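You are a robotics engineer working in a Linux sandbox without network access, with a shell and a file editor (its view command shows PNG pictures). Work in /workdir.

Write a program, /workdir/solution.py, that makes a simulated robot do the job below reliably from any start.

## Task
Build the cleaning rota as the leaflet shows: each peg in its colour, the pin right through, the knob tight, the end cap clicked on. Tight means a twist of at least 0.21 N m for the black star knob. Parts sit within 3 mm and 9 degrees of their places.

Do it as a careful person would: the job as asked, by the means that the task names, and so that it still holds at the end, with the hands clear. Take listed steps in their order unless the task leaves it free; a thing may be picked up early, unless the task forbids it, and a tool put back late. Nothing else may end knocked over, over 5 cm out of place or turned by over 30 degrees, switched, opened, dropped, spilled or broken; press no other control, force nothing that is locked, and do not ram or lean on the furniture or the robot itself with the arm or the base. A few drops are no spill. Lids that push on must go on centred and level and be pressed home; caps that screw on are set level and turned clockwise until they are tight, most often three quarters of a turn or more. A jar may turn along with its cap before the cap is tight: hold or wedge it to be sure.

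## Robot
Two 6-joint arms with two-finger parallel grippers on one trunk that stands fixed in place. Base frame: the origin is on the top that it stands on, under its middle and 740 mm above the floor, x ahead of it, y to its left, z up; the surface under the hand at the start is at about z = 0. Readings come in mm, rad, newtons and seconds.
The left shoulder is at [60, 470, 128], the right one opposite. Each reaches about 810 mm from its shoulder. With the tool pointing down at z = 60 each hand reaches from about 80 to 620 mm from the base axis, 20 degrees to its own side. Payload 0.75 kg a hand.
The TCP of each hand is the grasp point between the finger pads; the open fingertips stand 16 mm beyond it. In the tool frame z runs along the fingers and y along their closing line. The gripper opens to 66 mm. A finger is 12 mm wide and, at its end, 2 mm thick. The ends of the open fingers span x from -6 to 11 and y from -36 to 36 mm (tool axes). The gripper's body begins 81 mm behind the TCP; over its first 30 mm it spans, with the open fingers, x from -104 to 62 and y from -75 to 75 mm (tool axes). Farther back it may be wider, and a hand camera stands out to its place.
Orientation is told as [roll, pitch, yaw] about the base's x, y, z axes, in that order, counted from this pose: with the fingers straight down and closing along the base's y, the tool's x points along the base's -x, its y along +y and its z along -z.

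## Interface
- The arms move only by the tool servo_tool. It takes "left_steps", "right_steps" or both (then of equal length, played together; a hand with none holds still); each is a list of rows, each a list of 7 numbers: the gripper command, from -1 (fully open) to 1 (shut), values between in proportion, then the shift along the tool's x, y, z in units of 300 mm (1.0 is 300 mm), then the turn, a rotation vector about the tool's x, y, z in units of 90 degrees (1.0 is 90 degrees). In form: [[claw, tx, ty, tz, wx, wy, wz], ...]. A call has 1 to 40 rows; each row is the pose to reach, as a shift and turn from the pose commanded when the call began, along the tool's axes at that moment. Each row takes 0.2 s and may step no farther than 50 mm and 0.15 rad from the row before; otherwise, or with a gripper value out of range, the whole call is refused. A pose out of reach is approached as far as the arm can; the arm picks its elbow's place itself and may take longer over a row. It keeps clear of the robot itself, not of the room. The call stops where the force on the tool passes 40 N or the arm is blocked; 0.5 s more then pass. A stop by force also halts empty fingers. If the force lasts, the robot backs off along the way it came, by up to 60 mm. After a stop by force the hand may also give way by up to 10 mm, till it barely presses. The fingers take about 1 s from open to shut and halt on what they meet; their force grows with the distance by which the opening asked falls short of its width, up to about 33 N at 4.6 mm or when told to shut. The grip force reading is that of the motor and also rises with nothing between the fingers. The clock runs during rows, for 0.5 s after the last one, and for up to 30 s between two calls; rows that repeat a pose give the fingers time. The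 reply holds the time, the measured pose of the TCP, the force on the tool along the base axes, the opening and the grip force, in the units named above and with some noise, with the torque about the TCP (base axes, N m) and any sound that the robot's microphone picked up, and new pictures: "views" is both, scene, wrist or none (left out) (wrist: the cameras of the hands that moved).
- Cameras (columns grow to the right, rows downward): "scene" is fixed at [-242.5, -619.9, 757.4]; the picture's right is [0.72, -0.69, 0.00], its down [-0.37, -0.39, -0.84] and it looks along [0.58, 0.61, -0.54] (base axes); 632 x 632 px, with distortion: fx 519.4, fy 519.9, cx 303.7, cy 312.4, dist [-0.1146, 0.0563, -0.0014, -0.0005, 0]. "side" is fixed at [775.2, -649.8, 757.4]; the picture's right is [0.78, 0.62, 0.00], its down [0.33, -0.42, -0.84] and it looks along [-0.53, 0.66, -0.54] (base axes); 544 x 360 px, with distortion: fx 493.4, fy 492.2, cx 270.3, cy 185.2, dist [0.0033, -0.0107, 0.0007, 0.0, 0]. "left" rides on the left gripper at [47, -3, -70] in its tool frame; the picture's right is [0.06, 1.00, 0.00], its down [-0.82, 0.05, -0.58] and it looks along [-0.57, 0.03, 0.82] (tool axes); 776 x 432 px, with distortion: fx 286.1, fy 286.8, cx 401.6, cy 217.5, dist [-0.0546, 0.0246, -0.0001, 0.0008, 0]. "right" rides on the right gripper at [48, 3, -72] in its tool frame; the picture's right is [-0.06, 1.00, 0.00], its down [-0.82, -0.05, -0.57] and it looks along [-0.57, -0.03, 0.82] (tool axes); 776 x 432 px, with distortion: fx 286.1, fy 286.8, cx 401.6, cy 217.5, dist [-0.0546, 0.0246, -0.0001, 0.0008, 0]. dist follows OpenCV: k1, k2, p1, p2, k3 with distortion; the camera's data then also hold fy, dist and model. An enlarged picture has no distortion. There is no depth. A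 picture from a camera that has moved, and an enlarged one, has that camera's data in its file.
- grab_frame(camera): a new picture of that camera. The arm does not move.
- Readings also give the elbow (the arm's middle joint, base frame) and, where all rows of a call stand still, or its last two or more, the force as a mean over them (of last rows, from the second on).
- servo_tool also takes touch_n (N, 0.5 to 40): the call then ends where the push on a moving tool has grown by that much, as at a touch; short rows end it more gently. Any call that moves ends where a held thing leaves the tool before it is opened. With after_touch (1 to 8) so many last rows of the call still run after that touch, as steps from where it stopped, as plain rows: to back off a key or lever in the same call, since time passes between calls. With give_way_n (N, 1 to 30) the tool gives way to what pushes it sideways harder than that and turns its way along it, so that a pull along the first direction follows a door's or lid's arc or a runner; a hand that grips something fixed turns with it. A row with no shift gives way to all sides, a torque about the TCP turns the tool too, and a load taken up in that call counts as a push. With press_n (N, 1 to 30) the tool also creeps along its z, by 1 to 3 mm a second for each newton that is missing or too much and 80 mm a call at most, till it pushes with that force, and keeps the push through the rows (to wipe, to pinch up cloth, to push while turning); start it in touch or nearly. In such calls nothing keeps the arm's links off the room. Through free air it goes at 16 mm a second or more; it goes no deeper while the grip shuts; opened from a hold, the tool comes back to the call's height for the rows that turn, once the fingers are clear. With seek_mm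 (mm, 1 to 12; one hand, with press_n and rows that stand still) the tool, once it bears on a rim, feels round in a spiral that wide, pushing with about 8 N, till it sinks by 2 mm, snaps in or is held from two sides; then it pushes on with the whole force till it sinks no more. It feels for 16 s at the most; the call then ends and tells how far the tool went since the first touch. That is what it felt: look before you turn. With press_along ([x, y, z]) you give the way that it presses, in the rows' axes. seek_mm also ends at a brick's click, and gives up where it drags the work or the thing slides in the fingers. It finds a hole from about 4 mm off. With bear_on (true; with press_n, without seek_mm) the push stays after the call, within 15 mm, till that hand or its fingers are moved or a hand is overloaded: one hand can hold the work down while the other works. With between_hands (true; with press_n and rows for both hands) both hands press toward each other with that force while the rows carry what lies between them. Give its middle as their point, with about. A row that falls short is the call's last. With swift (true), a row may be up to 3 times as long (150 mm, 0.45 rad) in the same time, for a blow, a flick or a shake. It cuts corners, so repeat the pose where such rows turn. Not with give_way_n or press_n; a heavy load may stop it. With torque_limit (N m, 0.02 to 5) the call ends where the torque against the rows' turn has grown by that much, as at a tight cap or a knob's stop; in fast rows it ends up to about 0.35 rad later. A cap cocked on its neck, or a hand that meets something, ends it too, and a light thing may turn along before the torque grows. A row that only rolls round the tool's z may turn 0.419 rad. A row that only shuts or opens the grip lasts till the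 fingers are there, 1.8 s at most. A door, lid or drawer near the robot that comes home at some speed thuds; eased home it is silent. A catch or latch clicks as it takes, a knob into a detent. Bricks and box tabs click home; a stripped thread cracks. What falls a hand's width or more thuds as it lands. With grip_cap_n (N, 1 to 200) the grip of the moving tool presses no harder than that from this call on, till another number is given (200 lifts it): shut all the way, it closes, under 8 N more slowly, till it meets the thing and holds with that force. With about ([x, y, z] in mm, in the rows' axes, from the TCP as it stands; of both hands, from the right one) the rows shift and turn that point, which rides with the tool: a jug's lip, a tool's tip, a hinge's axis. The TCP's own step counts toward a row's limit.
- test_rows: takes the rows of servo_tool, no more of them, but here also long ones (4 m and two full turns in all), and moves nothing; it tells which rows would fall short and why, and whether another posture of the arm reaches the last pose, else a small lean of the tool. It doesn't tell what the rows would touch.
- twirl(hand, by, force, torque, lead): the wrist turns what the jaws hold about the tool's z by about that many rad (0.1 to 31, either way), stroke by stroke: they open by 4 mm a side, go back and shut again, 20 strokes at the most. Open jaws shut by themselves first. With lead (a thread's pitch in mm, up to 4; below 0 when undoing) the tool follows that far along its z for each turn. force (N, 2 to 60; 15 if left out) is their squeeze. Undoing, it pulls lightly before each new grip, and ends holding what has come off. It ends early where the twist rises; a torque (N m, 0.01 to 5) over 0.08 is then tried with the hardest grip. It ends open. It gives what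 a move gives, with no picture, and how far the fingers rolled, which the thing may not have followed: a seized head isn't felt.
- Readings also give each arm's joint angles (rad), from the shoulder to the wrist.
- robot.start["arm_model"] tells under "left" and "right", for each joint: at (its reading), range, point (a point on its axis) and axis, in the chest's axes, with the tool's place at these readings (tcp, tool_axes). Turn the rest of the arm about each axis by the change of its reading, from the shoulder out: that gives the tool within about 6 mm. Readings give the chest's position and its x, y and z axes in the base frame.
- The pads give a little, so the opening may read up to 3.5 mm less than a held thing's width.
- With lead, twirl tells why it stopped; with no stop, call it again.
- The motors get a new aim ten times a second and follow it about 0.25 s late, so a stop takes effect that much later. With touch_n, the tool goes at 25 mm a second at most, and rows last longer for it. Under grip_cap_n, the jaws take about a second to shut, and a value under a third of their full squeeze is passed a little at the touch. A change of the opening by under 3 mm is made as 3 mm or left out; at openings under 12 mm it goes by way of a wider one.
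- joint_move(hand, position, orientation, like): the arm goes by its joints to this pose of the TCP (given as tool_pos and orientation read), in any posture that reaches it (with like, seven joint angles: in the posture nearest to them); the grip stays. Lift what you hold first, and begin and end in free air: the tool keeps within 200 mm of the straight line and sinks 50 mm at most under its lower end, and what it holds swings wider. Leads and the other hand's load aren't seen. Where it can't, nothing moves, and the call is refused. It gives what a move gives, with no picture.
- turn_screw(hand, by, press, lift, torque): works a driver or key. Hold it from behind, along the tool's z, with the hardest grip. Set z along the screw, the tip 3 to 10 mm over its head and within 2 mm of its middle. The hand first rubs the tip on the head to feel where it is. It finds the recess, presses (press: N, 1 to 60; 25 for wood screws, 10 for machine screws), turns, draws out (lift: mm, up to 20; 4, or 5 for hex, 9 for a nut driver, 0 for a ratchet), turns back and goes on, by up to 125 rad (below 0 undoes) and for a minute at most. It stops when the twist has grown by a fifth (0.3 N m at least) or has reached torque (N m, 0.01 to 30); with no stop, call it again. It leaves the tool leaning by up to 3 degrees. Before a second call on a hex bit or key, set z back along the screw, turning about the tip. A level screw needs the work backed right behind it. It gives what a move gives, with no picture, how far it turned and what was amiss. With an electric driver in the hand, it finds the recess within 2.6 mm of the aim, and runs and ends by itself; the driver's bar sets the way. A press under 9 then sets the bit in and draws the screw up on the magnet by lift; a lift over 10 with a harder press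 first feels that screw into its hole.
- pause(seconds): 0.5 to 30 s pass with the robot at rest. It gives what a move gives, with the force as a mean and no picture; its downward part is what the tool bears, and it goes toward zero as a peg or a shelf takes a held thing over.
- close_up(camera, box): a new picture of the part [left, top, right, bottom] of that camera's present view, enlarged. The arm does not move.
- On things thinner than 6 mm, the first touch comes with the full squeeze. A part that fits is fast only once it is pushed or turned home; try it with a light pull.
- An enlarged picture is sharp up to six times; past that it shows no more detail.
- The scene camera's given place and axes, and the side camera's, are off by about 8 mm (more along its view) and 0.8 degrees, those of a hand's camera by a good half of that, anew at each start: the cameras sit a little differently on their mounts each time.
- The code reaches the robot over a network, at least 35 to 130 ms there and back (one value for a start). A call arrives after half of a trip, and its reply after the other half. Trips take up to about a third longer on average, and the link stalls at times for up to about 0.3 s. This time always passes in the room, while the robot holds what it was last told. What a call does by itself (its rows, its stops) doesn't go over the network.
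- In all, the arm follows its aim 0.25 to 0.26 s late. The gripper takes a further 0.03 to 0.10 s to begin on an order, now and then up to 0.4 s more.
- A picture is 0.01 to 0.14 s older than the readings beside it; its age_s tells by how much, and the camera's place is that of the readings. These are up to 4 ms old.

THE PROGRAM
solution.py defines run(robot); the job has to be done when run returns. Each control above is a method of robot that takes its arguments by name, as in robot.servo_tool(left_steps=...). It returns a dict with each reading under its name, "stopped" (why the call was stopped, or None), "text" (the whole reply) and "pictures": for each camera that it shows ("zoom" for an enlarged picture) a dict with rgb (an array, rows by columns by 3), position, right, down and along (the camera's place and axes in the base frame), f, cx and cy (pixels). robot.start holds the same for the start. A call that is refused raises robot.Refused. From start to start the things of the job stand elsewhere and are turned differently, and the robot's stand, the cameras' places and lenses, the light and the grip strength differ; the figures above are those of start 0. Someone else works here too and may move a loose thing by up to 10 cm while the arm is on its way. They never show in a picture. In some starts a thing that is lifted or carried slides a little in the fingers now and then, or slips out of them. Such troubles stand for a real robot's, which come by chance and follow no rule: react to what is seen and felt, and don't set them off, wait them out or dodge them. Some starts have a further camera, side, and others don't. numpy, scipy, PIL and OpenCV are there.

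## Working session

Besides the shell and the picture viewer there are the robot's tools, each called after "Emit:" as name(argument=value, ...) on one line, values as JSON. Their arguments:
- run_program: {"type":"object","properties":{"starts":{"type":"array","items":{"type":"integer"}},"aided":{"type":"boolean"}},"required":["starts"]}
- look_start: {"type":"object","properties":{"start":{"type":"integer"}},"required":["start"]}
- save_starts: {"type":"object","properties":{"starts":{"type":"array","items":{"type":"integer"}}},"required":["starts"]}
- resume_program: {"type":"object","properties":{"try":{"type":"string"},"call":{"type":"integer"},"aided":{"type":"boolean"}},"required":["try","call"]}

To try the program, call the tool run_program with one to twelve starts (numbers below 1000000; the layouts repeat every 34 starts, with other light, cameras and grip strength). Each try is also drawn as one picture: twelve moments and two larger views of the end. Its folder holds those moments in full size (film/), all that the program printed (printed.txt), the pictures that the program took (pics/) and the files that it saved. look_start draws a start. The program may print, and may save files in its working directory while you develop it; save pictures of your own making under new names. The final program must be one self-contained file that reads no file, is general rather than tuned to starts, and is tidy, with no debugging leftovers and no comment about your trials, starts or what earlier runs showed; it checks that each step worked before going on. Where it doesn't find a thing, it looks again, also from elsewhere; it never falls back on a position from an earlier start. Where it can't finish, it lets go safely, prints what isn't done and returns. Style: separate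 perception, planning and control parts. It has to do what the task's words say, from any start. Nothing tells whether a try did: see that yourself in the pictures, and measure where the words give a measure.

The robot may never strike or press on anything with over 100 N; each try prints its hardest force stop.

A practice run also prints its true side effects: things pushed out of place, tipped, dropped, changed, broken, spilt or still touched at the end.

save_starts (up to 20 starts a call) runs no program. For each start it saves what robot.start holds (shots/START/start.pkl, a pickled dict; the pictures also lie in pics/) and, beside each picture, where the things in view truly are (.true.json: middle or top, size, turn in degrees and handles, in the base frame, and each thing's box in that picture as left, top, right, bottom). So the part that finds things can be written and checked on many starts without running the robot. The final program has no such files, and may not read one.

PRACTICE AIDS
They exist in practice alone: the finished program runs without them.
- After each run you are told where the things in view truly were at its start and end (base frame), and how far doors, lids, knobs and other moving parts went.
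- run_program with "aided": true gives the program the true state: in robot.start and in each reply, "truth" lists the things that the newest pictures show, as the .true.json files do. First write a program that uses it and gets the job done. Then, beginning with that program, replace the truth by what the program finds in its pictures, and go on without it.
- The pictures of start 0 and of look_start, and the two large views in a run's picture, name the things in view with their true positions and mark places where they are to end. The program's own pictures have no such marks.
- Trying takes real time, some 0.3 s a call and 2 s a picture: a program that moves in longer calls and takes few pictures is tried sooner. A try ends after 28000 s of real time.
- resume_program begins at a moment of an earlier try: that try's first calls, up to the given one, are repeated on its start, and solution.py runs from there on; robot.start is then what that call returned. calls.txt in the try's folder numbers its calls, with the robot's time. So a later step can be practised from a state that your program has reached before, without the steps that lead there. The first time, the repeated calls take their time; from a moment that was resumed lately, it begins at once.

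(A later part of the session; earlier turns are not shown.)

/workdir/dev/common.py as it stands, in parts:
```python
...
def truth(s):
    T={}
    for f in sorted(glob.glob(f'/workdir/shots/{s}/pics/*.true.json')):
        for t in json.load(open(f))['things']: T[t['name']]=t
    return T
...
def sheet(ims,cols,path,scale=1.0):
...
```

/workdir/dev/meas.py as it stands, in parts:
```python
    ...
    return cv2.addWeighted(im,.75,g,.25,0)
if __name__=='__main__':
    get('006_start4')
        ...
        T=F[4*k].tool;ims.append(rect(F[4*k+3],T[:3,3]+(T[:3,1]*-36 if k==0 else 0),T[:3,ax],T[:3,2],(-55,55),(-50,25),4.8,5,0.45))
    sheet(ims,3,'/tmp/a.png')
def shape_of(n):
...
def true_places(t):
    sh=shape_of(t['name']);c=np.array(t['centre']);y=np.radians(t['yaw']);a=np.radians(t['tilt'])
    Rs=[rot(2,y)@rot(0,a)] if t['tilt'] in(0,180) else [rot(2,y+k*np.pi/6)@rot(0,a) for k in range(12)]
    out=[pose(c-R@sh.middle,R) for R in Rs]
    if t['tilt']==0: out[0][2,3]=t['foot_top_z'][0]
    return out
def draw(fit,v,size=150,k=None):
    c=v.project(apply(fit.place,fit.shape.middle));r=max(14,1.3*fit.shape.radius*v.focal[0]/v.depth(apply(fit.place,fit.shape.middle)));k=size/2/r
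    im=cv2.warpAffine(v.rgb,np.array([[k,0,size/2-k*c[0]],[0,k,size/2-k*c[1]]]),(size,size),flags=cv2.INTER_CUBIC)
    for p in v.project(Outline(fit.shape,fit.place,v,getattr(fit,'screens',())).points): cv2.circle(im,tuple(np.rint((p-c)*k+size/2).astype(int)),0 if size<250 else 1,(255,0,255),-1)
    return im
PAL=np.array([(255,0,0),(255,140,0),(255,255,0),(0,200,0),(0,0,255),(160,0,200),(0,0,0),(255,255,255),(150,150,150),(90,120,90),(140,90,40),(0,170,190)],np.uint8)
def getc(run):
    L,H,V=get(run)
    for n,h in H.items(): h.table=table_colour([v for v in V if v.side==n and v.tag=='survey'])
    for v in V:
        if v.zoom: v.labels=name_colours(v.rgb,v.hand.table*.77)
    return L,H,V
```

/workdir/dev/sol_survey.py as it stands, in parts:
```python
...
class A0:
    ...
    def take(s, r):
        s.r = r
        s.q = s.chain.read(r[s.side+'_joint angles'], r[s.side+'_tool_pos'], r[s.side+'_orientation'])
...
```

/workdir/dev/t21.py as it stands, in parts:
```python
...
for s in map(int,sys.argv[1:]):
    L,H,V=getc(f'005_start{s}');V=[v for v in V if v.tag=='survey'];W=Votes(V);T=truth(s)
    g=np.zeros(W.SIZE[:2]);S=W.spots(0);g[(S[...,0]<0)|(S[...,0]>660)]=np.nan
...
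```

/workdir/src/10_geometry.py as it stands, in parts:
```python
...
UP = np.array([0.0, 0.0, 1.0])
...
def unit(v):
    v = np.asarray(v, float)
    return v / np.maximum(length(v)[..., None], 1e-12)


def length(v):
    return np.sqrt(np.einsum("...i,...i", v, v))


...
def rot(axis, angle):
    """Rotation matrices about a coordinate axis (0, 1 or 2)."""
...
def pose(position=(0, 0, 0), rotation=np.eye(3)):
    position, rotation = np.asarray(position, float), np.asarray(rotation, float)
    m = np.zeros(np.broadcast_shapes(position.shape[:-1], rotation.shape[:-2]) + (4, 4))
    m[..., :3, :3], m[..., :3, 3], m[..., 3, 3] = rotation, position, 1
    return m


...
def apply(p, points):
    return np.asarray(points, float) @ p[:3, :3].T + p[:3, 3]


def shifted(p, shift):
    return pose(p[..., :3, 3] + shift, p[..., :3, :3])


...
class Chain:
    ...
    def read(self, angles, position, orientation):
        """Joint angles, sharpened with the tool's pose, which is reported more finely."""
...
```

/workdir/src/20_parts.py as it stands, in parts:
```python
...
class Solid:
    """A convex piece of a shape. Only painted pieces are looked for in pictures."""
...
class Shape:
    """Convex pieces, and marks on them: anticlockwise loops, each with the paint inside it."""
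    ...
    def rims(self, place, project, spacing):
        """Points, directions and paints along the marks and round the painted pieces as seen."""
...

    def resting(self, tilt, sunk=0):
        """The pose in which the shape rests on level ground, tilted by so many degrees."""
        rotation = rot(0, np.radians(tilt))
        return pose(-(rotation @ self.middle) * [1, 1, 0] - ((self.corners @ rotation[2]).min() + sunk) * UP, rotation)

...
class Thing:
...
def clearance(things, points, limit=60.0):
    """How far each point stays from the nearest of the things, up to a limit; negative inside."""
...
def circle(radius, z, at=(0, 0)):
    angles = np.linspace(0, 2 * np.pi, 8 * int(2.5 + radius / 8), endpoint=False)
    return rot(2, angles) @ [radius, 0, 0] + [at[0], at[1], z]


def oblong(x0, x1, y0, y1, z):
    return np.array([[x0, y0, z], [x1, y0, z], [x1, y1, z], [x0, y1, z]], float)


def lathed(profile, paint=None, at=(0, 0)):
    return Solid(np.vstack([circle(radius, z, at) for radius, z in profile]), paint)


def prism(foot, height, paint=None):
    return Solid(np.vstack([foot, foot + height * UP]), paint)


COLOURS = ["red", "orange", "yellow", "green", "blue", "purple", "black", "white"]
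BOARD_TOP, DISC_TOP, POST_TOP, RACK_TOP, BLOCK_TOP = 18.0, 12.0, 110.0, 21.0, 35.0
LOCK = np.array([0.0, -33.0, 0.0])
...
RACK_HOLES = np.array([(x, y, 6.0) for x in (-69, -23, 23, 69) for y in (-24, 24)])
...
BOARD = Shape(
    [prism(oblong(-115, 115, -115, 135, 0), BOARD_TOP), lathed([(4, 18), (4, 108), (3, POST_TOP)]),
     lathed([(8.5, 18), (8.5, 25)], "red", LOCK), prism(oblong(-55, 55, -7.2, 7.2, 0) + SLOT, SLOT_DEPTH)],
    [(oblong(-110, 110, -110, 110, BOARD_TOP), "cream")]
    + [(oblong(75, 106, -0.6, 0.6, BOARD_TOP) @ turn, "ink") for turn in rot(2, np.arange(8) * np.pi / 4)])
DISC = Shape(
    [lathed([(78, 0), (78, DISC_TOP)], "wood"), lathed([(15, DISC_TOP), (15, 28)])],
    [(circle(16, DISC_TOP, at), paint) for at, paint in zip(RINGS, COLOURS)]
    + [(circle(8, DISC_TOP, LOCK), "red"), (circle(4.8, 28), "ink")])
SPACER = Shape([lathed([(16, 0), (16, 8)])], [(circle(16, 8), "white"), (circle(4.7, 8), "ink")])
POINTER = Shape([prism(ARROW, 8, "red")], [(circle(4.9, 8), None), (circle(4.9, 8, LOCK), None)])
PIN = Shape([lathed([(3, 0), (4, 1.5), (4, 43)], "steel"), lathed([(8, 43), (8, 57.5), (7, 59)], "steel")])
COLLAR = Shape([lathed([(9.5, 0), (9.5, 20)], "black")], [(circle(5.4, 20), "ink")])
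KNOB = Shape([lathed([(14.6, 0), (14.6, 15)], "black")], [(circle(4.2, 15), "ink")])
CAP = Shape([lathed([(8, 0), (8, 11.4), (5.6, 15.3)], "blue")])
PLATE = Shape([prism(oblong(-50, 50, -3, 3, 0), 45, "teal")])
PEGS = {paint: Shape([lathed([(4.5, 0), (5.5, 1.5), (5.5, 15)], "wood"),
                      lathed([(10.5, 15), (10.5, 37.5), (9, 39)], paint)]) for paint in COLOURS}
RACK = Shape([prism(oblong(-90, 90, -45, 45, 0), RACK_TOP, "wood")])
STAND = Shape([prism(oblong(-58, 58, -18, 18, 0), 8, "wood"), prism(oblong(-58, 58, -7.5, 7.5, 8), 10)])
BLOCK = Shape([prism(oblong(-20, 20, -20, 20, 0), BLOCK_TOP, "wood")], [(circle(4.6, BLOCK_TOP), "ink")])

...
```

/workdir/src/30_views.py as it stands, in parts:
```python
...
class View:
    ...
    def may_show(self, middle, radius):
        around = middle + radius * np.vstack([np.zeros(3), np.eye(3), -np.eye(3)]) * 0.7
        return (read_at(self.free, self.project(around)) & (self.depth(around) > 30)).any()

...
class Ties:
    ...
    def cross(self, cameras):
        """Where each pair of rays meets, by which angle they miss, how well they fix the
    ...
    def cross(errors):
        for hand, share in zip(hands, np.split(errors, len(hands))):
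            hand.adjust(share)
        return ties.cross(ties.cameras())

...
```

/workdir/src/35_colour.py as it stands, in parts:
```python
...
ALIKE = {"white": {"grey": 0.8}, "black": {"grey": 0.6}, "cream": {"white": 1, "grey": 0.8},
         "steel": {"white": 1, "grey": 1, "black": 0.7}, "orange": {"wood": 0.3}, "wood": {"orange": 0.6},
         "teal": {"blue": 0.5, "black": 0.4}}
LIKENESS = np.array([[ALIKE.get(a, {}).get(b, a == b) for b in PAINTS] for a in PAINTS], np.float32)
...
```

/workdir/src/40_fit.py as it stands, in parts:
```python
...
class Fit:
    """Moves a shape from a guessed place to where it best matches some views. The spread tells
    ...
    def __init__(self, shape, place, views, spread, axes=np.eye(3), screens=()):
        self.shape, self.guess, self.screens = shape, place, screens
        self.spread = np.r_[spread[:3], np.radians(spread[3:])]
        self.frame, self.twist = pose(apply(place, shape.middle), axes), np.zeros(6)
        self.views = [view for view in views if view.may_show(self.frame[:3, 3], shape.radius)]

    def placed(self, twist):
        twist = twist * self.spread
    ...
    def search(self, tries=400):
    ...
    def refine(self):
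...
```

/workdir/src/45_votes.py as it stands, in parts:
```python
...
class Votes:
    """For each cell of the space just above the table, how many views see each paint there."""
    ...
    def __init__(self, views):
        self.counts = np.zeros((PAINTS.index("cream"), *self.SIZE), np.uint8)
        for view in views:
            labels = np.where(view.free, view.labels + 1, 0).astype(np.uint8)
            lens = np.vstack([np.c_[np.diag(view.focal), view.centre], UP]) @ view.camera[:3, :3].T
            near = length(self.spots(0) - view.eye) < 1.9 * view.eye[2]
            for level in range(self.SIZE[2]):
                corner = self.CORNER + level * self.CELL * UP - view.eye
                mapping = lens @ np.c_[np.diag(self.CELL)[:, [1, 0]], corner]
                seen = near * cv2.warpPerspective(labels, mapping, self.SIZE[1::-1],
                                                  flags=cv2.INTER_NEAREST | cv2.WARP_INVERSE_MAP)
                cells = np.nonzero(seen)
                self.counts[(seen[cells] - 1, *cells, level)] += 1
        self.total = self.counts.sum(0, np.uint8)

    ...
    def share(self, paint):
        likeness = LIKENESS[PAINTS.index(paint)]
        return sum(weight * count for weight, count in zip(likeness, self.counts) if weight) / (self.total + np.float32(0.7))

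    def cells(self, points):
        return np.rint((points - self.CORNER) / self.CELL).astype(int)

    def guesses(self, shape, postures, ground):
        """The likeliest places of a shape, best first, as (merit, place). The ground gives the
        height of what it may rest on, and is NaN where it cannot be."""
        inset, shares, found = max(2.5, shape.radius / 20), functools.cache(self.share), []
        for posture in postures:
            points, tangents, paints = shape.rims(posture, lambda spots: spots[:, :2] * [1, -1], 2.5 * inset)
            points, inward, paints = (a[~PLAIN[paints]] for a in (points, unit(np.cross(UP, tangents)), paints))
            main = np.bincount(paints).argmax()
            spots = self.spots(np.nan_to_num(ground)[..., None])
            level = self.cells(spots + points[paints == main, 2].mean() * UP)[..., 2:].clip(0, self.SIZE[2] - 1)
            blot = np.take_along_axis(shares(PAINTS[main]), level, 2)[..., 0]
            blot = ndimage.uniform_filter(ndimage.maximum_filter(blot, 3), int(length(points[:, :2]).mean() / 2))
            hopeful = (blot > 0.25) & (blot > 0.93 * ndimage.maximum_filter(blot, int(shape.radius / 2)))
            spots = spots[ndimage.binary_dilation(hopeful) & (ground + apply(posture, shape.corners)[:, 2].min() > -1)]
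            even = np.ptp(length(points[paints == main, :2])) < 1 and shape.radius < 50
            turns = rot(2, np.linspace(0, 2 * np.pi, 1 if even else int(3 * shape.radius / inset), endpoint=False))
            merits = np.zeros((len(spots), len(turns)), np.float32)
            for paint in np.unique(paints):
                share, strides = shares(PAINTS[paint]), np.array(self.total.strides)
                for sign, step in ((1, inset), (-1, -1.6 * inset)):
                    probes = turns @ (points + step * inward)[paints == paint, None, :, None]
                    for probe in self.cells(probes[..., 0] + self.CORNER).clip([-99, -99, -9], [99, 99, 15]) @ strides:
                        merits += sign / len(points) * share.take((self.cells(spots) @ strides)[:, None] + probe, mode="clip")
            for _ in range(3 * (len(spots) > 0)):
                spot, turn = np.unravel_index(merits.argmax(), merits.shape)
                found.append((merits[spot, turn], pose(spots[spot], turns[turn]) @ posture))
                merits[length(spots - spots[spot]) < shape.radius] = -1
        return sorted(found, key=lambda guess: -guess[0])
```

```bash
cd /workdir; sed -i 's/21.0, 35.0$/21.0, 30.0/' src/20_parts.py
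sed -i 's/for _ in range(3 \* (len(spots) > 0))/for _ in range(4 * (len(spots) > 0))/' src/45_votes.py
cat > src/25_kit.py <<'E'

class Part(Thing):
    """A loose thing, with the attitudes it may be found in (tilt in degrees, depth in a hole)."""

    def __init__(self, name, shape, postures=((0, 0),)):
        super().__init__(shape, None)
        self.name, self.postures = name, [shape.resting(*posture) for posture in postures]
        self.score = 0.0


def make_parts():
    return ([Part("spacer", SPACER), Part("disc", DISC), Part("pointer", POINTER),
             Part("pin", PIN, [(84.5, 0), (0, 24.5), (180, 0), (38, 0), (60, 0)])]
            + [Part(paint + " peg", PEGS[paint], [(0, 0), (0, 15), (90, 0), (180, 0)]) for paint in COLOURS]
            + [Part("collar", COLLAR, [(0, 0), (90, 0)]), Part("knob", KNOB, [(0, 0), (90, 0)]),
               Part("cap", CAP, [(0, 0), (90, 0), (180, 0)]), Part("plate", PLATE, [(0, 0), (90, 0)])])
E
cat > src/50_scene.py <<'E'

class Scene:
    """What is known of the things on the table."""

    def __init__(self, parts, shoulders):
        self.board, self.parts = Part("board", BOARD), parts
        self.holders = [Part("rack", RACK), Part("stand", STAND), Part("block", BLOCK)]
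        self.fixed = [Thing(Shape([lathed([(48, 0), (48, 70)]), lathed([(32, 0), (32, 900)])]))]
        self.fixed += [Thing(Shape([lathed([(108, 0), (108, 25)], None, at)])) for at in shoulders]
        self.clutter, self.bare = [], np.zeros(Votes.SIZE[:2])

    def things(self, *left_out):
        return [thing for thing in [self.board, *self.holders, *self.parts, *self.fixed]
                if thing.place is not None and thing not in left_out]

    def obstacles(self, *left_out):
        return self.things(*left_out) + self.clutter

    def ground(self, part):
        """The height of whatever a part may rest on, all over the table."""
        ground = self.bare.copy()
        for thing in self.things(part):
            if thing in self.holders or thing.shape in (BOARD, DISC):
                corners = apply(thing.place, thing.shape.solids[0].corners)
                ground[Votes.footprint([corners])] = corners[:, 2].max()
        return ground

    def sightings(self, part, votes):
        """Fits of the part at its likeliest places."""
        others = self.things(part)
        guesses = votes.guesses(part.shape, part.postures, self.ground(part))
        guesses = [guess for guess in guesses if is_vacant(Thing(part.shape, guess[1]), others)]
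        return [Fit(part.shape, place, votes.views, [2.5, 2.5, 0.4, 0, 0, 250 / part.shape.radius],
                    screens=neighbours(place, others)).search(200).refine()
                for merit, place in guesses[:7] if merit > 0.5 * guesses[0][0]]

    def find(self, parts, votes, least):
        """Gives each place to the part that matches it best. Returns whether all were found."""
        for part in parts:
            part.place = None
        fits = [(part, fit) for part in parts for fit in self.sightings(part, votes)]
        self.fits = fits
        for part, fit in sorted(fits, key=lambda pair: -pair[1].score):
            if part.place is None and fit.score > least and is_vacant(fit, self.things()):
                part.place, part.score = fit.place, fit.score
        return all(part.place is not None for part in parts)

    def take_stock(self, votes):
        large = [part for part in [self.board, *self.holders, *self.parts] if part.shape.radius > 70]
        self.find(large, votes, 0.3)
        self.map_leaflets(votes)
        for holder in self.holders[1:]:
            self.find([holder], votes, 0.3)
        self.find([part for part in self.parts if part not in large], votes, 0.15)
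        self.map_clutter(votes)

    def footprints(self, margin):
        covered = Votes.footprint([apply(thing.place, thing.shape.corners) for thing in self.things()])
        return ndimage.binary_dilation(covered, np.ones((3, 3)), int(margin / Votes.CELL[0]))

    def map_leaflets(self, votes):
        """Whatever covers the table broadly up to its far edge is taken as a sheet leaning away."""
        broad = ndimage.binary_opening((votes.heights() > 0) & ~self.footprints(6), np.ones((17, 17)))
        self.bare[broad | Votes.footprint([thing.shape.corners for thing in self.fixed])] = np.nan
        spots = votes.spots(0)
        far = spots[:, 0, 0] < 660
        behind = np.cumprod(broad[far][::-1], 0)[::-1]
        patches, count = ndimage.label(behind * ~behind[spots[far, 0, 0] < 430].any(0))
        for patch in range(1, count + 1):
            foot = rim_of(spots[far][patches == patch], 2)
            self.fixed.append(Thing(Shape([Solid(np.vstack([foot, foot + [173, 0, 300]]))])))

    def map_clutter(self, votes):
        heights, spots = votes.heights(), votes.spots(0)
        patches = ndimage.label(ndimage.binary_opening((heights > 6) & ~self.footprints(6), np.ones((3, 3))))[0]
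        strange = np.isin(patches, patches[~self.footprints(21)]) & (patches > 0) & (spots[..., 0] > 0)
        tiles = (patches * 1e4 + spots[..., :2] // 120 @ [100, 1])[strange]
        self.clutter = [Thing(Shape([prism(rim_of(spots[strange][tiles == tile], 2),
                                           np.percentile(heights[strange][tiles == tile], 80))]))
                        for tile in np.unique(tiles)]


def rim_of(spots, margin):
    """A coarse convex outline round some spots on the table."""
    grown = (spots[:, None] + oblong(-margin, margin, -margin, margin, 0)).reshape(-1, 3)
    rim = cv2.approxPolyDP(cv2.convexHull(grown[:, :2].astype(np.float32)), 1.5, True)[:, 0]
    return np.c_[rim, np.zeros(len(rim))]


def is_vacant(thing, others):
    cores = [solid.corners.mean(0) for solid in thing.shape.solids if solid.paint != "wood"]
    return clearance(others, apply(thing.place, cores[-1:] or [thing.shape.middle]), 5.0).min() > 2.5


def neighbours(place, things):
    return [thing for thing in things if length(thing.middle - place[:3, 3]) < thing.shape.radius + 110]
E
python3 - <<'E'
s=open('/workdir/src/45_votes.py').read()
s=s.replace('''        self.counts = np.zeros((PAINTS''','''        self.views, self.counts = views, np.zeros((PAINTS''')
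s=s.replace('''    def cells(self, points):
        return np.rint((points - self.CORNER) / self.CELL).astype(int)
''','''    def heights(self):
        """How high things may stand, given that no view sees the table through them."""
        return self.CELL[2] * np.cumprod((self.share("table") < 0.15) & (self.total > 0), 2, np.uint8).sum(2)

    @classmethod
    def cells(cls, points):
        return np.rint((points - cls.CORNER) / cls.CELL).astype(int)

    @classmethod
    def footprint(cls, pieces):
        mask = np.zeros(cls.SIZE[:2], np.uint8)
        for corners in pieces:
            cv2.fillConvexPoly(mask, cv2.convexHull(cls.cells(corners)[:, 1::-1].astype(np.int32)), 1)
        return mask > 0
''')
open('/workdir/src/45_votes.py','w').write(s)
s=open('/workdir/src/40_fit.py').read()
s=s.replace('''        self.views = [view for view in views if view.may_show(self.frame[:3, 3], shape.radius)]
''','''        views = [view for view in views if view.may_show(self.frame[:3, 3], shape.radius)]
        self.views = sorted(views, key=lambda view: length(view.eye - self.frame[:3, 3]))[:8]
''')
open('/workdir/src/40_fit.py','w').write(s)
E
cd dev; cat > t22.py <<'E'
from meas import *
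def tname(T,n): return [t for k,t in T.items() if k.replace(' room','').endswith(n)]
def topmap(sc,W):
    im=PAL[W.counts[...,2].argmax(0)]*(W.total[...,2:3]>0);im=cv2.resize(im,None,fx=2,fy=2,interpolation=cv2.INTER_NEAREST)
    for th in sc.obstacles():
        for so in th.shape.solids: cv2.polylines(im,[cv2.convexHull(np.rint(2*(apply(th.place,so.corners)-W.CORNER)/W.CELL+.5)[:,1::-1].astype(np.int32))],True,(0,255,255) if th in sc.clutter else (255,0,255))
    return im[::-1,::-1]
if __name__=='__main__':
  ims=[]
  for s in map(int,sys.argv[1:]):
    L,H,V=getc(f'005_start{s}');V=[v for v in V if v.tag=='survey'];T=truth(s)
    t=time.time();W=Votes(V);sc=Scene(make_parts(),[h.chain.shoulder for h in H.values()]);sc.take_stock(W);o=[]
    for p in sc.holders+sc.parts:
        tt=tname(T,p.name);e=length(p.middle-tt[0]['centre']) if tt and p.place is not None else 0
        riv=max([f.score for q,f in sc.fits if q is p and p.place is not None and length(f.place[:3,3]-p.place[:3,3])>4]+[0])
        o.append('%s %.0f/%.0f%s'%(p.name[:3],100*p.score,100*riv,' !!%.0f'%e if e>6.5 else ''))
    print(s,'%.0fs'%(time.time()-t),len(sc.fits),len(sc.clutter),*o,flush=True);ims.append(topmap(sc,W))
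  sheet(ims,2,'/tmp/a.png',0.8)
E
(python3 t22.py 8 16 17 19 26 27 > /tmp/o2; mv /tmp/a.png /tmp/b.png) & sleep 8; python3 t22.py 0 1 2 3 4 5; wait; cat /tmp/o2
```

```text
0 8s 78 53 rac 81/0 sta 51/0 blo 60/0 spa 83/69 dis 72/0 poi 80/0 pin 50/42 red 83/49 ora 30/24 !!7 yel 82/48 gre 81/42 blu 48/43 pur 76/48 bla 53/37 whi 84/47 col 61/48 kno 65/54 cap 84/80 pla 17/16 !!17
1 8s 85 54 rac 85/0 sta 63/0 blo 60/0 spa 73/60 dis 85/0 poi 86/0 pin 49/43 red 83/51 ora 45/36 yel 85/49 gre 82/43 blu 73/42 pur 90/53 bla 35/38 !!460 whi 69/27 col 76/56 kno 68/54 cap 90/87 pla 71/36
2 9s 78 52 rac 84/0 sta 66/0 blo 58/0 spa 80/36 dis 89/0 poi 89/24 pin 47/44 !!567 red 87/50 ora 70/41 yel 84/31 gre 78/44 blu 92/51 pur 82/33 bla 26/30 !!9 whi 64/0 col 70/55 kno 63/34 cap 90/88 pla 79/20
3 9s 84 56 rac 80/0 sta 59/0 blo 59/0 spa 76/58 dis 90/0 poi 89/0 pin 42/40 !!460 red 51/46 !!14 ora 68/40 yel 86/58 gre 82/41 blu 90/55 pur 89/58 bla 27/33 !!421 whi 71/30 col 73/58 kno 65/47 cap 92/88 pla 81/0
4 8s 79 41 rac 82/0 sta 56/0 blo 55/0 spa 79/43 dis 82/0 poi 67/0 !!16 pin 50/38 !!441 red 85/57 ora 69/40 yel 91/53 gre 79/43 blu 90/52 pur 92/53 bla 53/35 whi 70/29 col 74/47 kno 67/39 cap 90/87 pla 22/19 !!43
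5 8s 79 50 rac 85/0 sta 58/0 blo 60/0 spa 70/42 dis 64/0 !!8 poi 77/0 !!8 pin 52/43 red 85/51 ora 70/40 yel 78/31 gre 76/35 blu 49/39 !!13 pur 75/26 bla 67/38 whi 64/25 col 70/37 kno 64/36 cap 87/86 pla 58/0 !!7
8 8s 80 58 rac 78/0 sta 49/0 blo 59/0 spa 69/51 dis 72/0 poi 79/0 pin 50/47 red 78/48 ora 58/40 yel 70/41 gre 87/48 blu 86/47 pur 84/48 bla 26/28 !!468 whi 68/26 col 62/51 kno 57/42 cap 91/85 pla 17/16 !!42
16 8s 80 53 rac 82/0 sta 60/0 blo 59/0 spa 70/40 dis 88/0 !!8 poi 88/0 !!8 pin 47/39 red 77/36 ora 40/24 !!8 yel 86/34 gre 82/46 blu 75/42 pur 90/51 bla 20/31 !!218 whi 68/25 col 76/50 !!7 kno 73/38 cap 89/85 pla 19/17 !!35
17 8s 80 49 rac 85/0 sta 63/0 blo 58/0 spa 85/62 !!9 dis 83/0 !!10 poi 88/0 !!11 pin 46/37 !!7 red 83/43 ora 68/41 yel 54/30 !!16 gre 82/44 blu 50/40 !!14 pur 81/30 bla 26/32 !!501 whi 67/39 col 80/53 kno 62/49 cap 90/87 pla 20/0 !!20
19 8s 70 52 rac 86/0 sta 62/0 blo 54/0 spa 77/49 dis 84/0 !!8 poi 86/0 !!9 pin 49/41 !!497 red 75/37 ora 44/27 !!7 yel 90/53 gre 82/43 !!7 blu 74/0 !!7 pur 78/0 bla 25/35 !!191 whi 69/32 !!9 col 66/57 kno 69/38 cap 87/83 pla 21/14 !!15
26 8s 81 43 rac 80/0 sta 0/0 blo 53/0 spa 76/42 dis 79/0 poi 76/0 pin 44/38 red 83/48 ora 65/39 yel 88/50 gre 79/33 blu 87/58 pur 82/31 bla 20/34 !!113 whi 81/49 col 76/55 kno 62/35 cap 88/83 pla 22/14 !!19
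27 8s 81 40 rac 87/0 sta 63/0 blo 56/0 spa 79/39 dis 77/0 poi 83/0 pin 53/49 !!417 red 84/52 ora 52/34 yel 75/34 gre 83/35 blu 89/51 pur 90/50 bla 72/36 whi 74/47 col 75/43 kno 70/39 cap 89/84 pla 26/0 !!15
```

View /tmp/a.png

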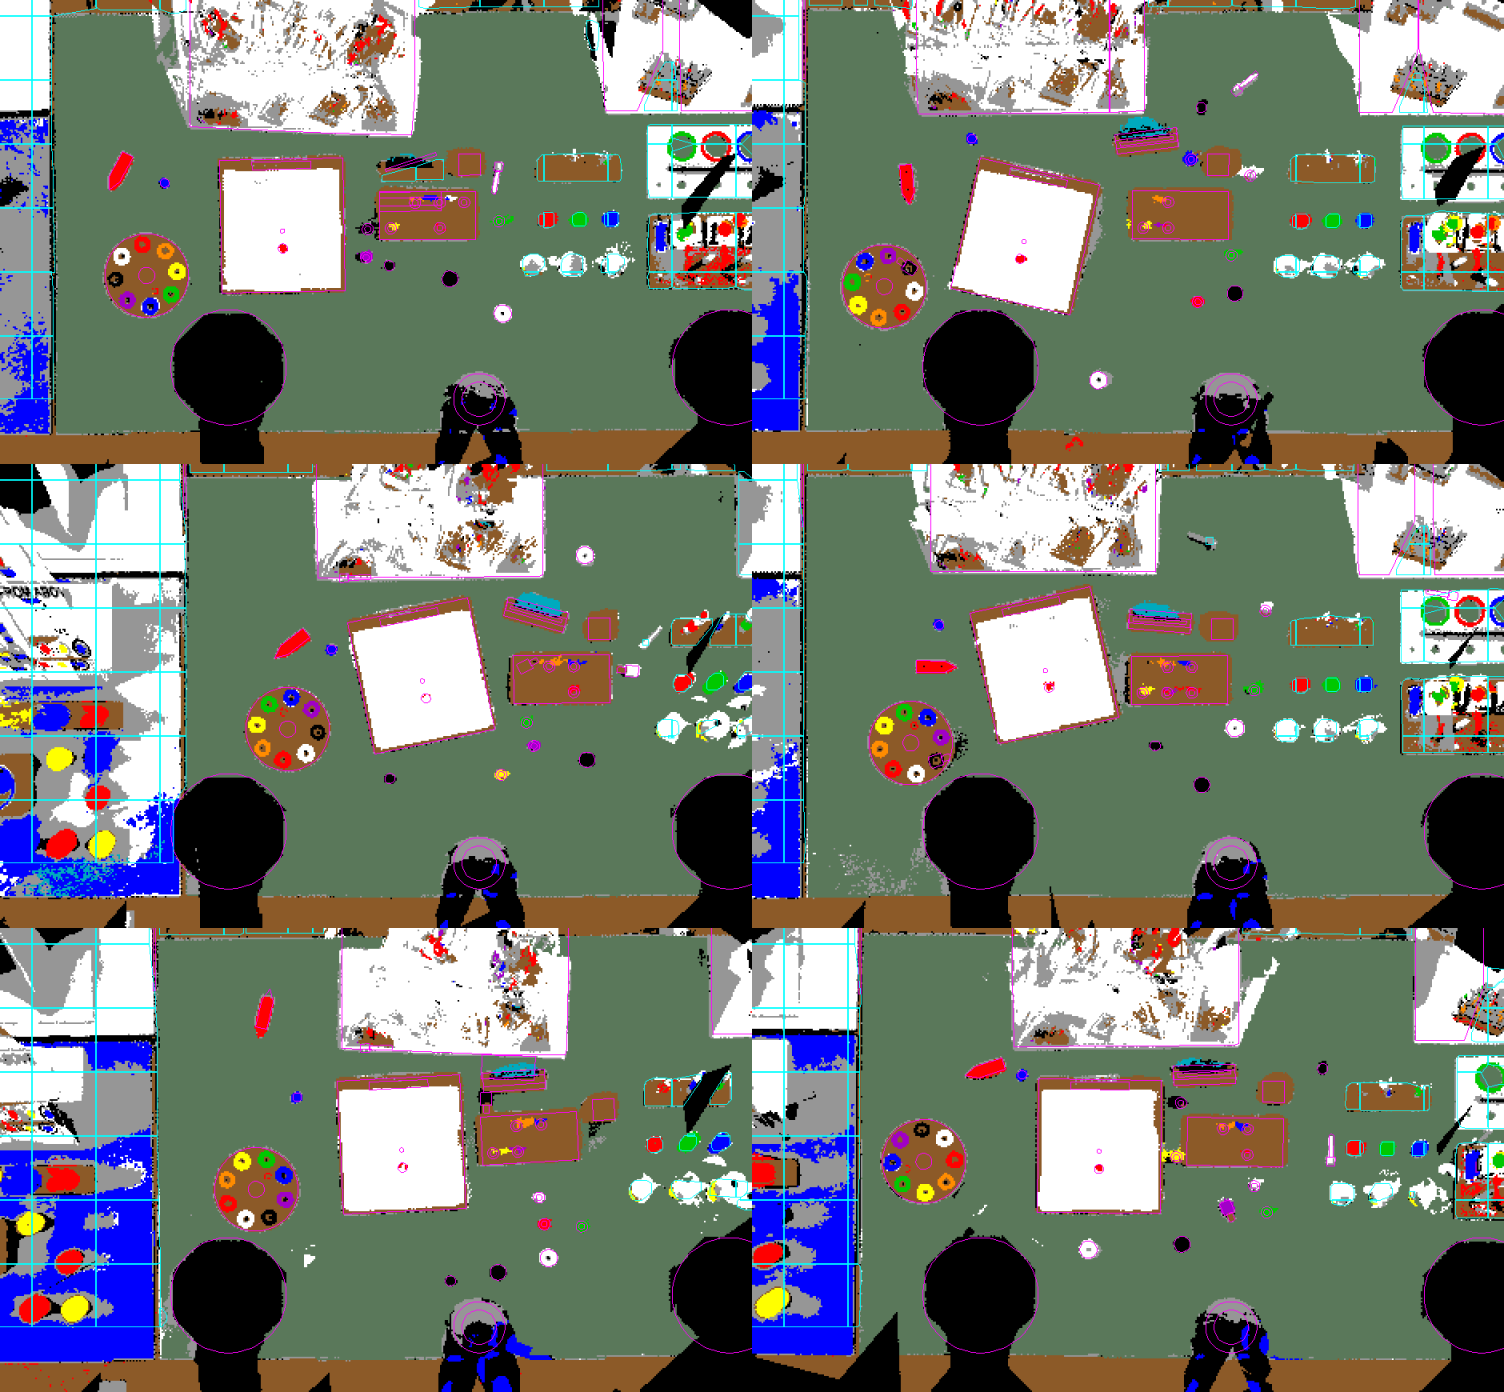

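```bash
cd /workdir; python3 - <<'E'
s=open('src/45_votes.py').read()
a=s.index("    def guesses(")
s=s[:a]+'''    def guesses(self, shape, posture, ground):
        """The likeliest places of a shape in a posture, best first, as (merit, place). The ground
        gives the height of what it may rest on, and is NaN where it cannot be."""
        inset = max(2.5, shape.radius / 20)
        points, tangents, paints = shape.rims(posture, lambda spots: spots[:, :2] * [1, -1], 2.5 * inset)
        points, inward, paints = (a[~PLAIN[paints]] for a in (points, unit(np.cross(UP, tangents)), paints))
        main = np.bincount(paints).argmax()
        spots = self.blots(PAINTS[main], points[paints == main], ground)
        even = np.ptp(length(points[paints == main, :2])) < 1 and shape.radius < 50
        yaws = np.linspace(0, 2 * np.pi, 1 if even else int(3 * shape.radius / inset), endpoint=False)
        merits, strides = np.zeros((len(spots), len(yaws)), np.float32), np.array(self.total.strides)
        starts = (self.cells(spots) @ strides)[:, None]
        for sign, step in ((1, inset), (-1, -1.6 * inset)):
            for probe, paint in zip(points + step * inward, paints):
                reach = self.cells(rot(2, yaws) @ probe + self.CORNER) @ strides
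                merits += sign / len(points) * self.share(PAINTS[paint]).take(starts + reach, mode="clip")
        found = []
        while len(found) < 4 and merits.max(initial=0) > 0.05:
            spot, turn = np.unravel_index(merits.argmax(), merits.shape)
            found.append((merits[spot, turn], pose(spots[spot], rot(2, yaws[turn])) @ posture))
            merits[np.outer(length(spots - spots[spot]) < shape.radius, np.cos(yaws - yaws[turn]) > -0.5)] = 0
        return found

    def blots(self, paint, rim, ground):
        """The spots on the ground over which the paint gathers in about the size of a rim."""
        spots, size = self.spots(np.nan_to_num(ground)[..., None]), length(rim[:, :2]).mean()
        level = self.cells(spots + rim[:, 2].mean() * UP)[..., 2:].clip(0, self.SIZE[2] - 1)
        blot = np.take_along_axis(self.share(paint), level, 2)[..., 0].astype(np.float32)
        blot = ndimage.uniform_filter(ndimage.maximum_filter(blot, 3), int(size / 2)) * (ground >= 0)
        hopeful = (blot > 0.2) & (blot > 0.9 * ndimage.maximum_filter(blot, int(size / 2)))
        return spots[ndimage.binary_dilation(hopeful, iterations=3) & (ground >= 0)]
'''
s=s.replace('''        likeness = LIKENESS[PAINTS.index(paint)]
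        return sum(weight * count for weight, count in zip(likeness, self.counts) if weight) / (self.total + np.float32(0.7))
''','''        if paint not in self.shares:
            votes = sum(weight * count for weight, count in zip(LIKENESS[PAINTS.index(paint)], self.counts) if weight)
            self.shares[paint] = (votes / (self.total + np.float32(0.7))).astype(np.float16)
        return self.shares[paint]
''').replace("self.total = self.counts.sum(0, np.uint8)","self.total, self.shares = self.counts.sum(0, np.uint8), {}")
open('src/45_votes.py','w').write(s)
s=open('src/20_parts.py').read()
s=s.replace('(5.6, 15.3)], "blue")])','(5.6, 15.3)], "blue")], [(circle(4.2, 0)[::-1], "ink")])')
s=s.replace("def resting(self, tilt, sunk=0)","def resting(self, tilt)").replace("((self.corners @ rotation[2]).min() + sunk) * UP","(self.corners @ rotation[2]).min() * UP")
open('src/20_parts.py','w').write(s)
s=open('src/50_scene.py').read()
a=s.index("    def sightings"); b=s.index("    def find")
s=s[:a]+'''    def seats(self, part):
        """The places that holders have for a part."""
        return [shifted(holder.place, holder.place[:3, :3] @ seat) for holder in self.holders
                if holder.place is not None and holder.name == part.holder for seat in SEATS[holder.name]]

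    def sightings(self, part, votes):
        """Fits of the part at its likeliest places."""
        others, ground, top = self.things(part), self.ground(part), part.shape.solids[-1]
        guesses = [[guess for guess in votes.guesses(part.shape, posture, ground)
                    if is_vacant(Thing(part.shape, guess[1]), others)] for posture in part.postures]
        guesses = sorted([(merit * 0.85 ** rank, place) for some in guesses for rank, (merit, place) in enumerate(some)],
                         key=lambda guess: -guess[0])
        places = [place for merit, place in guesses[:8] if merit > 0.45 * guesses[0][0]]
        places += [place for place in self.seats(part)
                   if votes.share(top.paint)[tuple(votes.cells(apply(place, top.corners.mean(0))))] > 0.1]
        return [Fit(part.shape, place, votes.views, [2.5, 2.5, 0.4, 0, 0, 250 / part.shape.radius],
                    screens=neighbours(place, others)).search(200).refine() for place in places]

'''+s[b:]
s=s.replace("if thing in self.holders or thing.shape in (BOARD, DISC):","if thing.shape in (BOARD, DISC, RACK):").replace("= corners[:, 2].max()\n","= corners[:, 2].max() if part in self.parts else np.nan\n")
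s=s.replace('''            self.find([holder], votes, 0.3)
''','''            self.find([holder], votes, 0.3)
        self.bare[ndimage.binary_dilation(self.covered(votes, 36), iterations=2)] = np.nan
''')
s=s.replace('''        broad = ndimage.binary_opening((votes.heights() > 0) & ~self.footprints(6), np.ones((17, 17)))
''','''        broad = self.covered(votes, 51)
''').replace('''    def map_leaflets(''','''    def covered(self, votes, width):
        """Where unknown things of at least this width hide the table."""
        cells = int(width / Votes.CELL[0])
        return ndimage.binary_opening((votes.heights() > 0) & ~self.footprints(6), np.ones((cells, cells)))

    def map_leaflets(''')
open('src/50_scene.py','w').write(s)
E
cat > src/25_kit.py <<'E'

SEATS = {"rack": RACK_HOLES, "stand": [8 * UP], "block": [5.5 * UP]}


class Part(Thing):
    """A loose thing, with the tilts (in degrees) that it may be found in and the holder made for it."""

    def __init__(self, name, shape, tilts=(0,), holder=None):
        super().__init__(shape, None)
        self.name, self.holder, self.postures = name, holder, [shape.resting(tilt) for tilt in tilts]
        self.score = 0.0


def make_parts():
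    return ([Part("spacer", SPACER), Part("disc", DISC), Part("pointer", POINTER),
             Part("pin", PIN, (84.5, 180, 38, 60), "block")]
            + [Part(paint + " peg", PEGS[paint], (0, 90, 180), "rack") for paint in COLOURS]
            + [Part("collar", COLLAR, (0, 90)), Part("knob", KNOB, (0, 90)),
               Part("cap", CAP, (0, 90, 180)), Part("plate", PLATE, (0, 90), "stand")])
E
cd dev; python3 - <<'E'
s=open('t22.py').read()
a=s.index("if __name__")
s=s[:a]+'''if __name__=='__main__':
  ims=[]
  for s in map(int,sys.argv[2:]):
    L,H,V=getc(f'005_start{s}');V=[v for v in V if v.tag=='survey'];T=truth(s)
    t=time.time();W=Votes(V);sc=Scene(make_parts(),[h.chain.shoulder for h in H.values()]);sc.take_stock(W);o=[]
    pr=np.array([(p.middle,tname(T,p.name)[0]['centre']) for p in sc.parts if tname(T,p.name) and p.place is not None]);pr=pr[length(pr[:,0]-pr[:,1])<13]
    a,b=pr[:,1,:2]@[1,1j],pr[:,0,:2]@[1,1j];c=np.polyfit(a,b,1);G=pose([c[1].real,c[1].imag,0],rot(2,np.angle(c[0]))*[abs(c[0]),abs(c[0]),1])
    for p in sc.holders+sc.parts:
        tt=tname(T,p.name);e=length(p.middle-apply(G,tt[0]['centre'])) if tt and p.place is not None else 0
        riv=max([f.score for q,f in sc.fits if q is p and p.place is not None and length(f.place[:3,3]-p.place[:3,3])>4]+[0])
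        if e>3 or p.score<riv+.15 or p.score<.5: o.append('%s %.0f/%.0f%s'%(p.name[:3],100*p.score,100*riv,' !!%.0f'%e if e>3 else ''))
        if p.name==sys.argv[1]:
            f=Fit(p.shape,p.place if e<8 and p.place is not None else G@true_places(tt[0])[0],V,[0]*6);ims+=[draw(f,v,125) for v in (f.views*3)[:6]]
    print(s,'%.0fs'%(time.time()-t),len(sc.fits),'scale %.4f'%abs(c[0]),*o,flush=True)
  sheet(ims,6,'/tmp/p%s.png'%sys.argv[2])
'''
open('t22.py','w').write(s)
E
cat > t22.sh <<'E'
python3 t22.py "$1" 8 16 17 19 26 27 > /tmp/o2 & python3 t22.py "$1" 0 1 2 3 4 5; wait; cat /tmp/o2
python3 -c "
from common import *
sheet([Image.open('/tmp/p0.png'),Image.open('/tmp/p8.png')],2,'/tmp/a.png')"
E
bash t22.sh pin
```

```text
0 16s 95 scale 0.9986 sta 0/0 spa 83/69 pin 50/40 col 61/48 kno 65/54 pla 18/16 !!43
1 16s 99 scale 1.0014 spa 73/60 pin 49/43 ora 46/36 kno 68/54
2 15s 92 scale 1.0005 pin 47/44 !!566 col 70/55
3 17s 105 scale 1.0016 pin 49/47 !!442
4 16s 93 scale 1.0036 pin 50/48 !!437 bla 53/40
5 15s 97 scale 1.0002 poi 77/63 pin 51/51
8 16s 95 scale 1.0024 sta 49/0 pin 50/49 col 62/51 kno 57/42 pla 40/17 !!7
16 15s 90 scale 1.0009 pin 50/47 !!584 bla 47/34 cap 89/74
17 14s 94 scale 1.0017 pin 50/47 !!431 kno 62/49 cap 90/77
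19 15s 86 scale 0.9997 pin 55/49 !!499 bla 48/35 col 66/57 cap 87/73
26 16s 99 scale 0.9989 pin 57/56 !!585 cap 88/74 pla 17/17 !!38
27 16s 103 scale 1.0013 pin 52/51 !!444 cap 89/75
```

View /tmp/a.png

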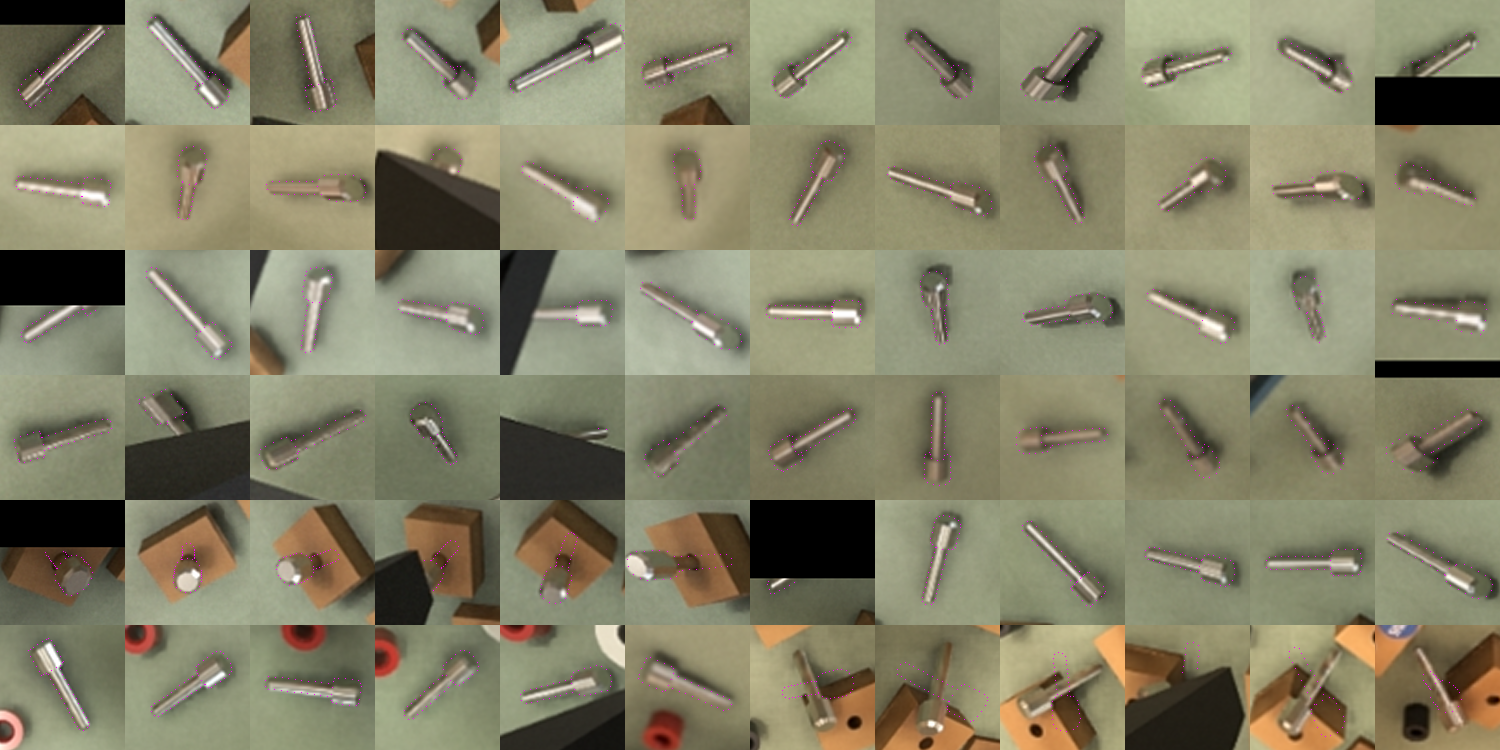

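```bash
cd /workdir; python3 - <<'E'
s=open('src/50_scene.py').read()
a=s.index("    def ground"); b=s.index("    def footprints")
s=s[:a]+'''    def grounds(self, part):
        """Maps of the height of what a part may rest on, each with how likely that is."""
        table, tops = self.bare.copy(), np.full_like(self.bare, np.nan)
        for thing in self.things(part):
            if thing.shape in (BOARD, DISC, RACK):
                corners = apply(thing.place, thing.shape.solids[0].corners)
                tops[Votes.footprint([corners])] = corners[:, 2].max()
        table[tops > 0] = np.nan
        return [(table, 1.0), (tops, 0.7)] if part in self.parts else [(table, 1.0)]

    def seats(self, part):
        """The places that holders have for a part."""
        return [holder.place @ pose(seat) for holder in self.holders
                if holder.place is not None and holder.name == part.holder for seat in SEATS[holder.name]]

    def sightings(self, part, votes):
        """Fits of the part at its likeliest places."""
        others, top, guesses, fits = self.things(part), part.shape.solids[-1], [], []
        for (ground, odds), posture in itertools.product(self.grounds(part), part.postures):
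            vacant = [guess for guess in votes.guesses(part.shape, posture, ground)
                      if is_vacant(Thing(part.shape, guess[1]), others)]
            guesses += [(odds * merit * 0.85 ** rank, odds, place) for rank, (merit, place) in enumerate(vacant)]
        guesses.sort(key=lambda guess: -guess[0])
        guesses = [guess[1:] for guess in guesses[:8] if guess[0] > 0.45 * guesses[0][0]]
        guesses += [(1.0, place) for place in self.seats(part)
                    if votes.share(top.paint)[tuple(votes.cells(apply(place, top.corners.mean(0))))] > 0.1]
        for odds, place in guesses:
            fits.append(Fit(part.shape, place, votes.views, [2.5, 2.5, 0.4, 0, 0, 250 / part.shape.radius],
                            screens=neighbours(place, others)).search(200).refine())
            fits[-1].score *= odds
        return fits

    def find(self, parts, votes, least):
        """Gives each place to the part that matches it best. Returns whether all were found."""
        for part in parts:
            part.place = None
        fits = [(part, fit) for part in parts for fit in self.sightings(part, votes)]
        self.fits = fits
        for part, fit in sorted(fits, key=lambda pair: -pair[1].score):
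            if part.place is None and fit.score > least and is_vacant(fit, self.things()):
                part.place, part.score = fit.place, fit.score
        return all(part.place is not None for part in parts)

    def take_stock(self, votes):
        rack, stand, block = self.holders
        small = [part for part in self.parts if part.shape is not DISC]
        self.find([self.board, rack] + [part for part in self.parts if part not in small], votes, 0.3)
        self.map_leaflets(votes)
        stand.shape = STAND_WITH_PLATE
        self.find([stand], votes, 0.25)
        stand.shape = STAND
        self.find([block], votes, 0.3)
        self.bare[ndimage.binary_dilation(self.covered(votes, 36), iterations=2)] = np.nan
        self.find(small, votes, 0.2)
        self.map_clutter(votes)

'''+s[b:]
s=s.replace('''        self.bare[broad | Votes.footprint([thing.shape.corners for thing in self.fixed])] = np.nan
''','').replace('''foot + [173, 0, 300]]))])))
''','''foot + [173, 0, 300]]))])))
        self.bare[Votes.footprint([thing.shape.corners for thing in self.fixed])] = np.nan
''')
s=s.replace('''    cores = [solid.corners.mean(0) for solid in thing.shape.solids if solid.paint != "wood"]
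    return clearance(others, apply(thing.place, cores[-1:] or [thing.shape.middle]), 5.0).min() > 2.5
''','''    return clearance(others, apply(thing.place, thing.shape.solids[-1].corners.mean(0)), 5.0) > 2.5
''')
open('src/50_scene.py','w').write(s)
s=open('src/20_parts.py').read()
s=s.replace("BLOCK = Shape","STAND_WITH_PLATE = Shape(STAND.solids + [prism(oblong(-50, 50, -3, 3, 8), 45, \"teal\")])\nBLOCK = Shape")
open('src/20_parts.py','w').write(s)
s=open('src/35_colour.py').read()
s=s.replace('"black": 0.7}, "orange"','"black": 0.7, "wood": 0.4}, "orange"').replace('"blue": 0.5, "black": 0.4','"blue": 0.5, "black": 0.6')
open('src/35_colour.py','w').write(s)
E
cd dev; bash t22.sh plate
```

```text
0 18s 108 scale 0.9986 sta 39/0 pin 50/39 pla 21/20 !!440
1 18s 110 scale 1.0014 pin 49/41 ora 46/25
2 17s 95 scale 1.0008 pin 44/29
3 17s 111 scale 1.0019 pin 47/42
4 17s 98 scale 1.0036 pin 34/35 !!440 bla 53/40
5 18s 101 scale 1.0003 poi 77/63 pin 51/39
8 17s 107 scale 1.0023 sta 47/0 pin 50/41 pla 54/49 !!8
16 17s 93 scale 1.0011 pin 47/34 bla 47/34 cap 89/74
17 17s 100 scale 1.0016 pin 46/34 kno 62/49 cap 90/77
19 17s 95 scale 0.9994 pin 49/35 bla 48/35 cap 87/73
26 17s 101 scale 0.9990 sta 39/0 pin 44/37 cap 88/74 pla 21/19 !!695
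27 18s 107 scale 1.0013 pin 44/32 cap 89/75
```

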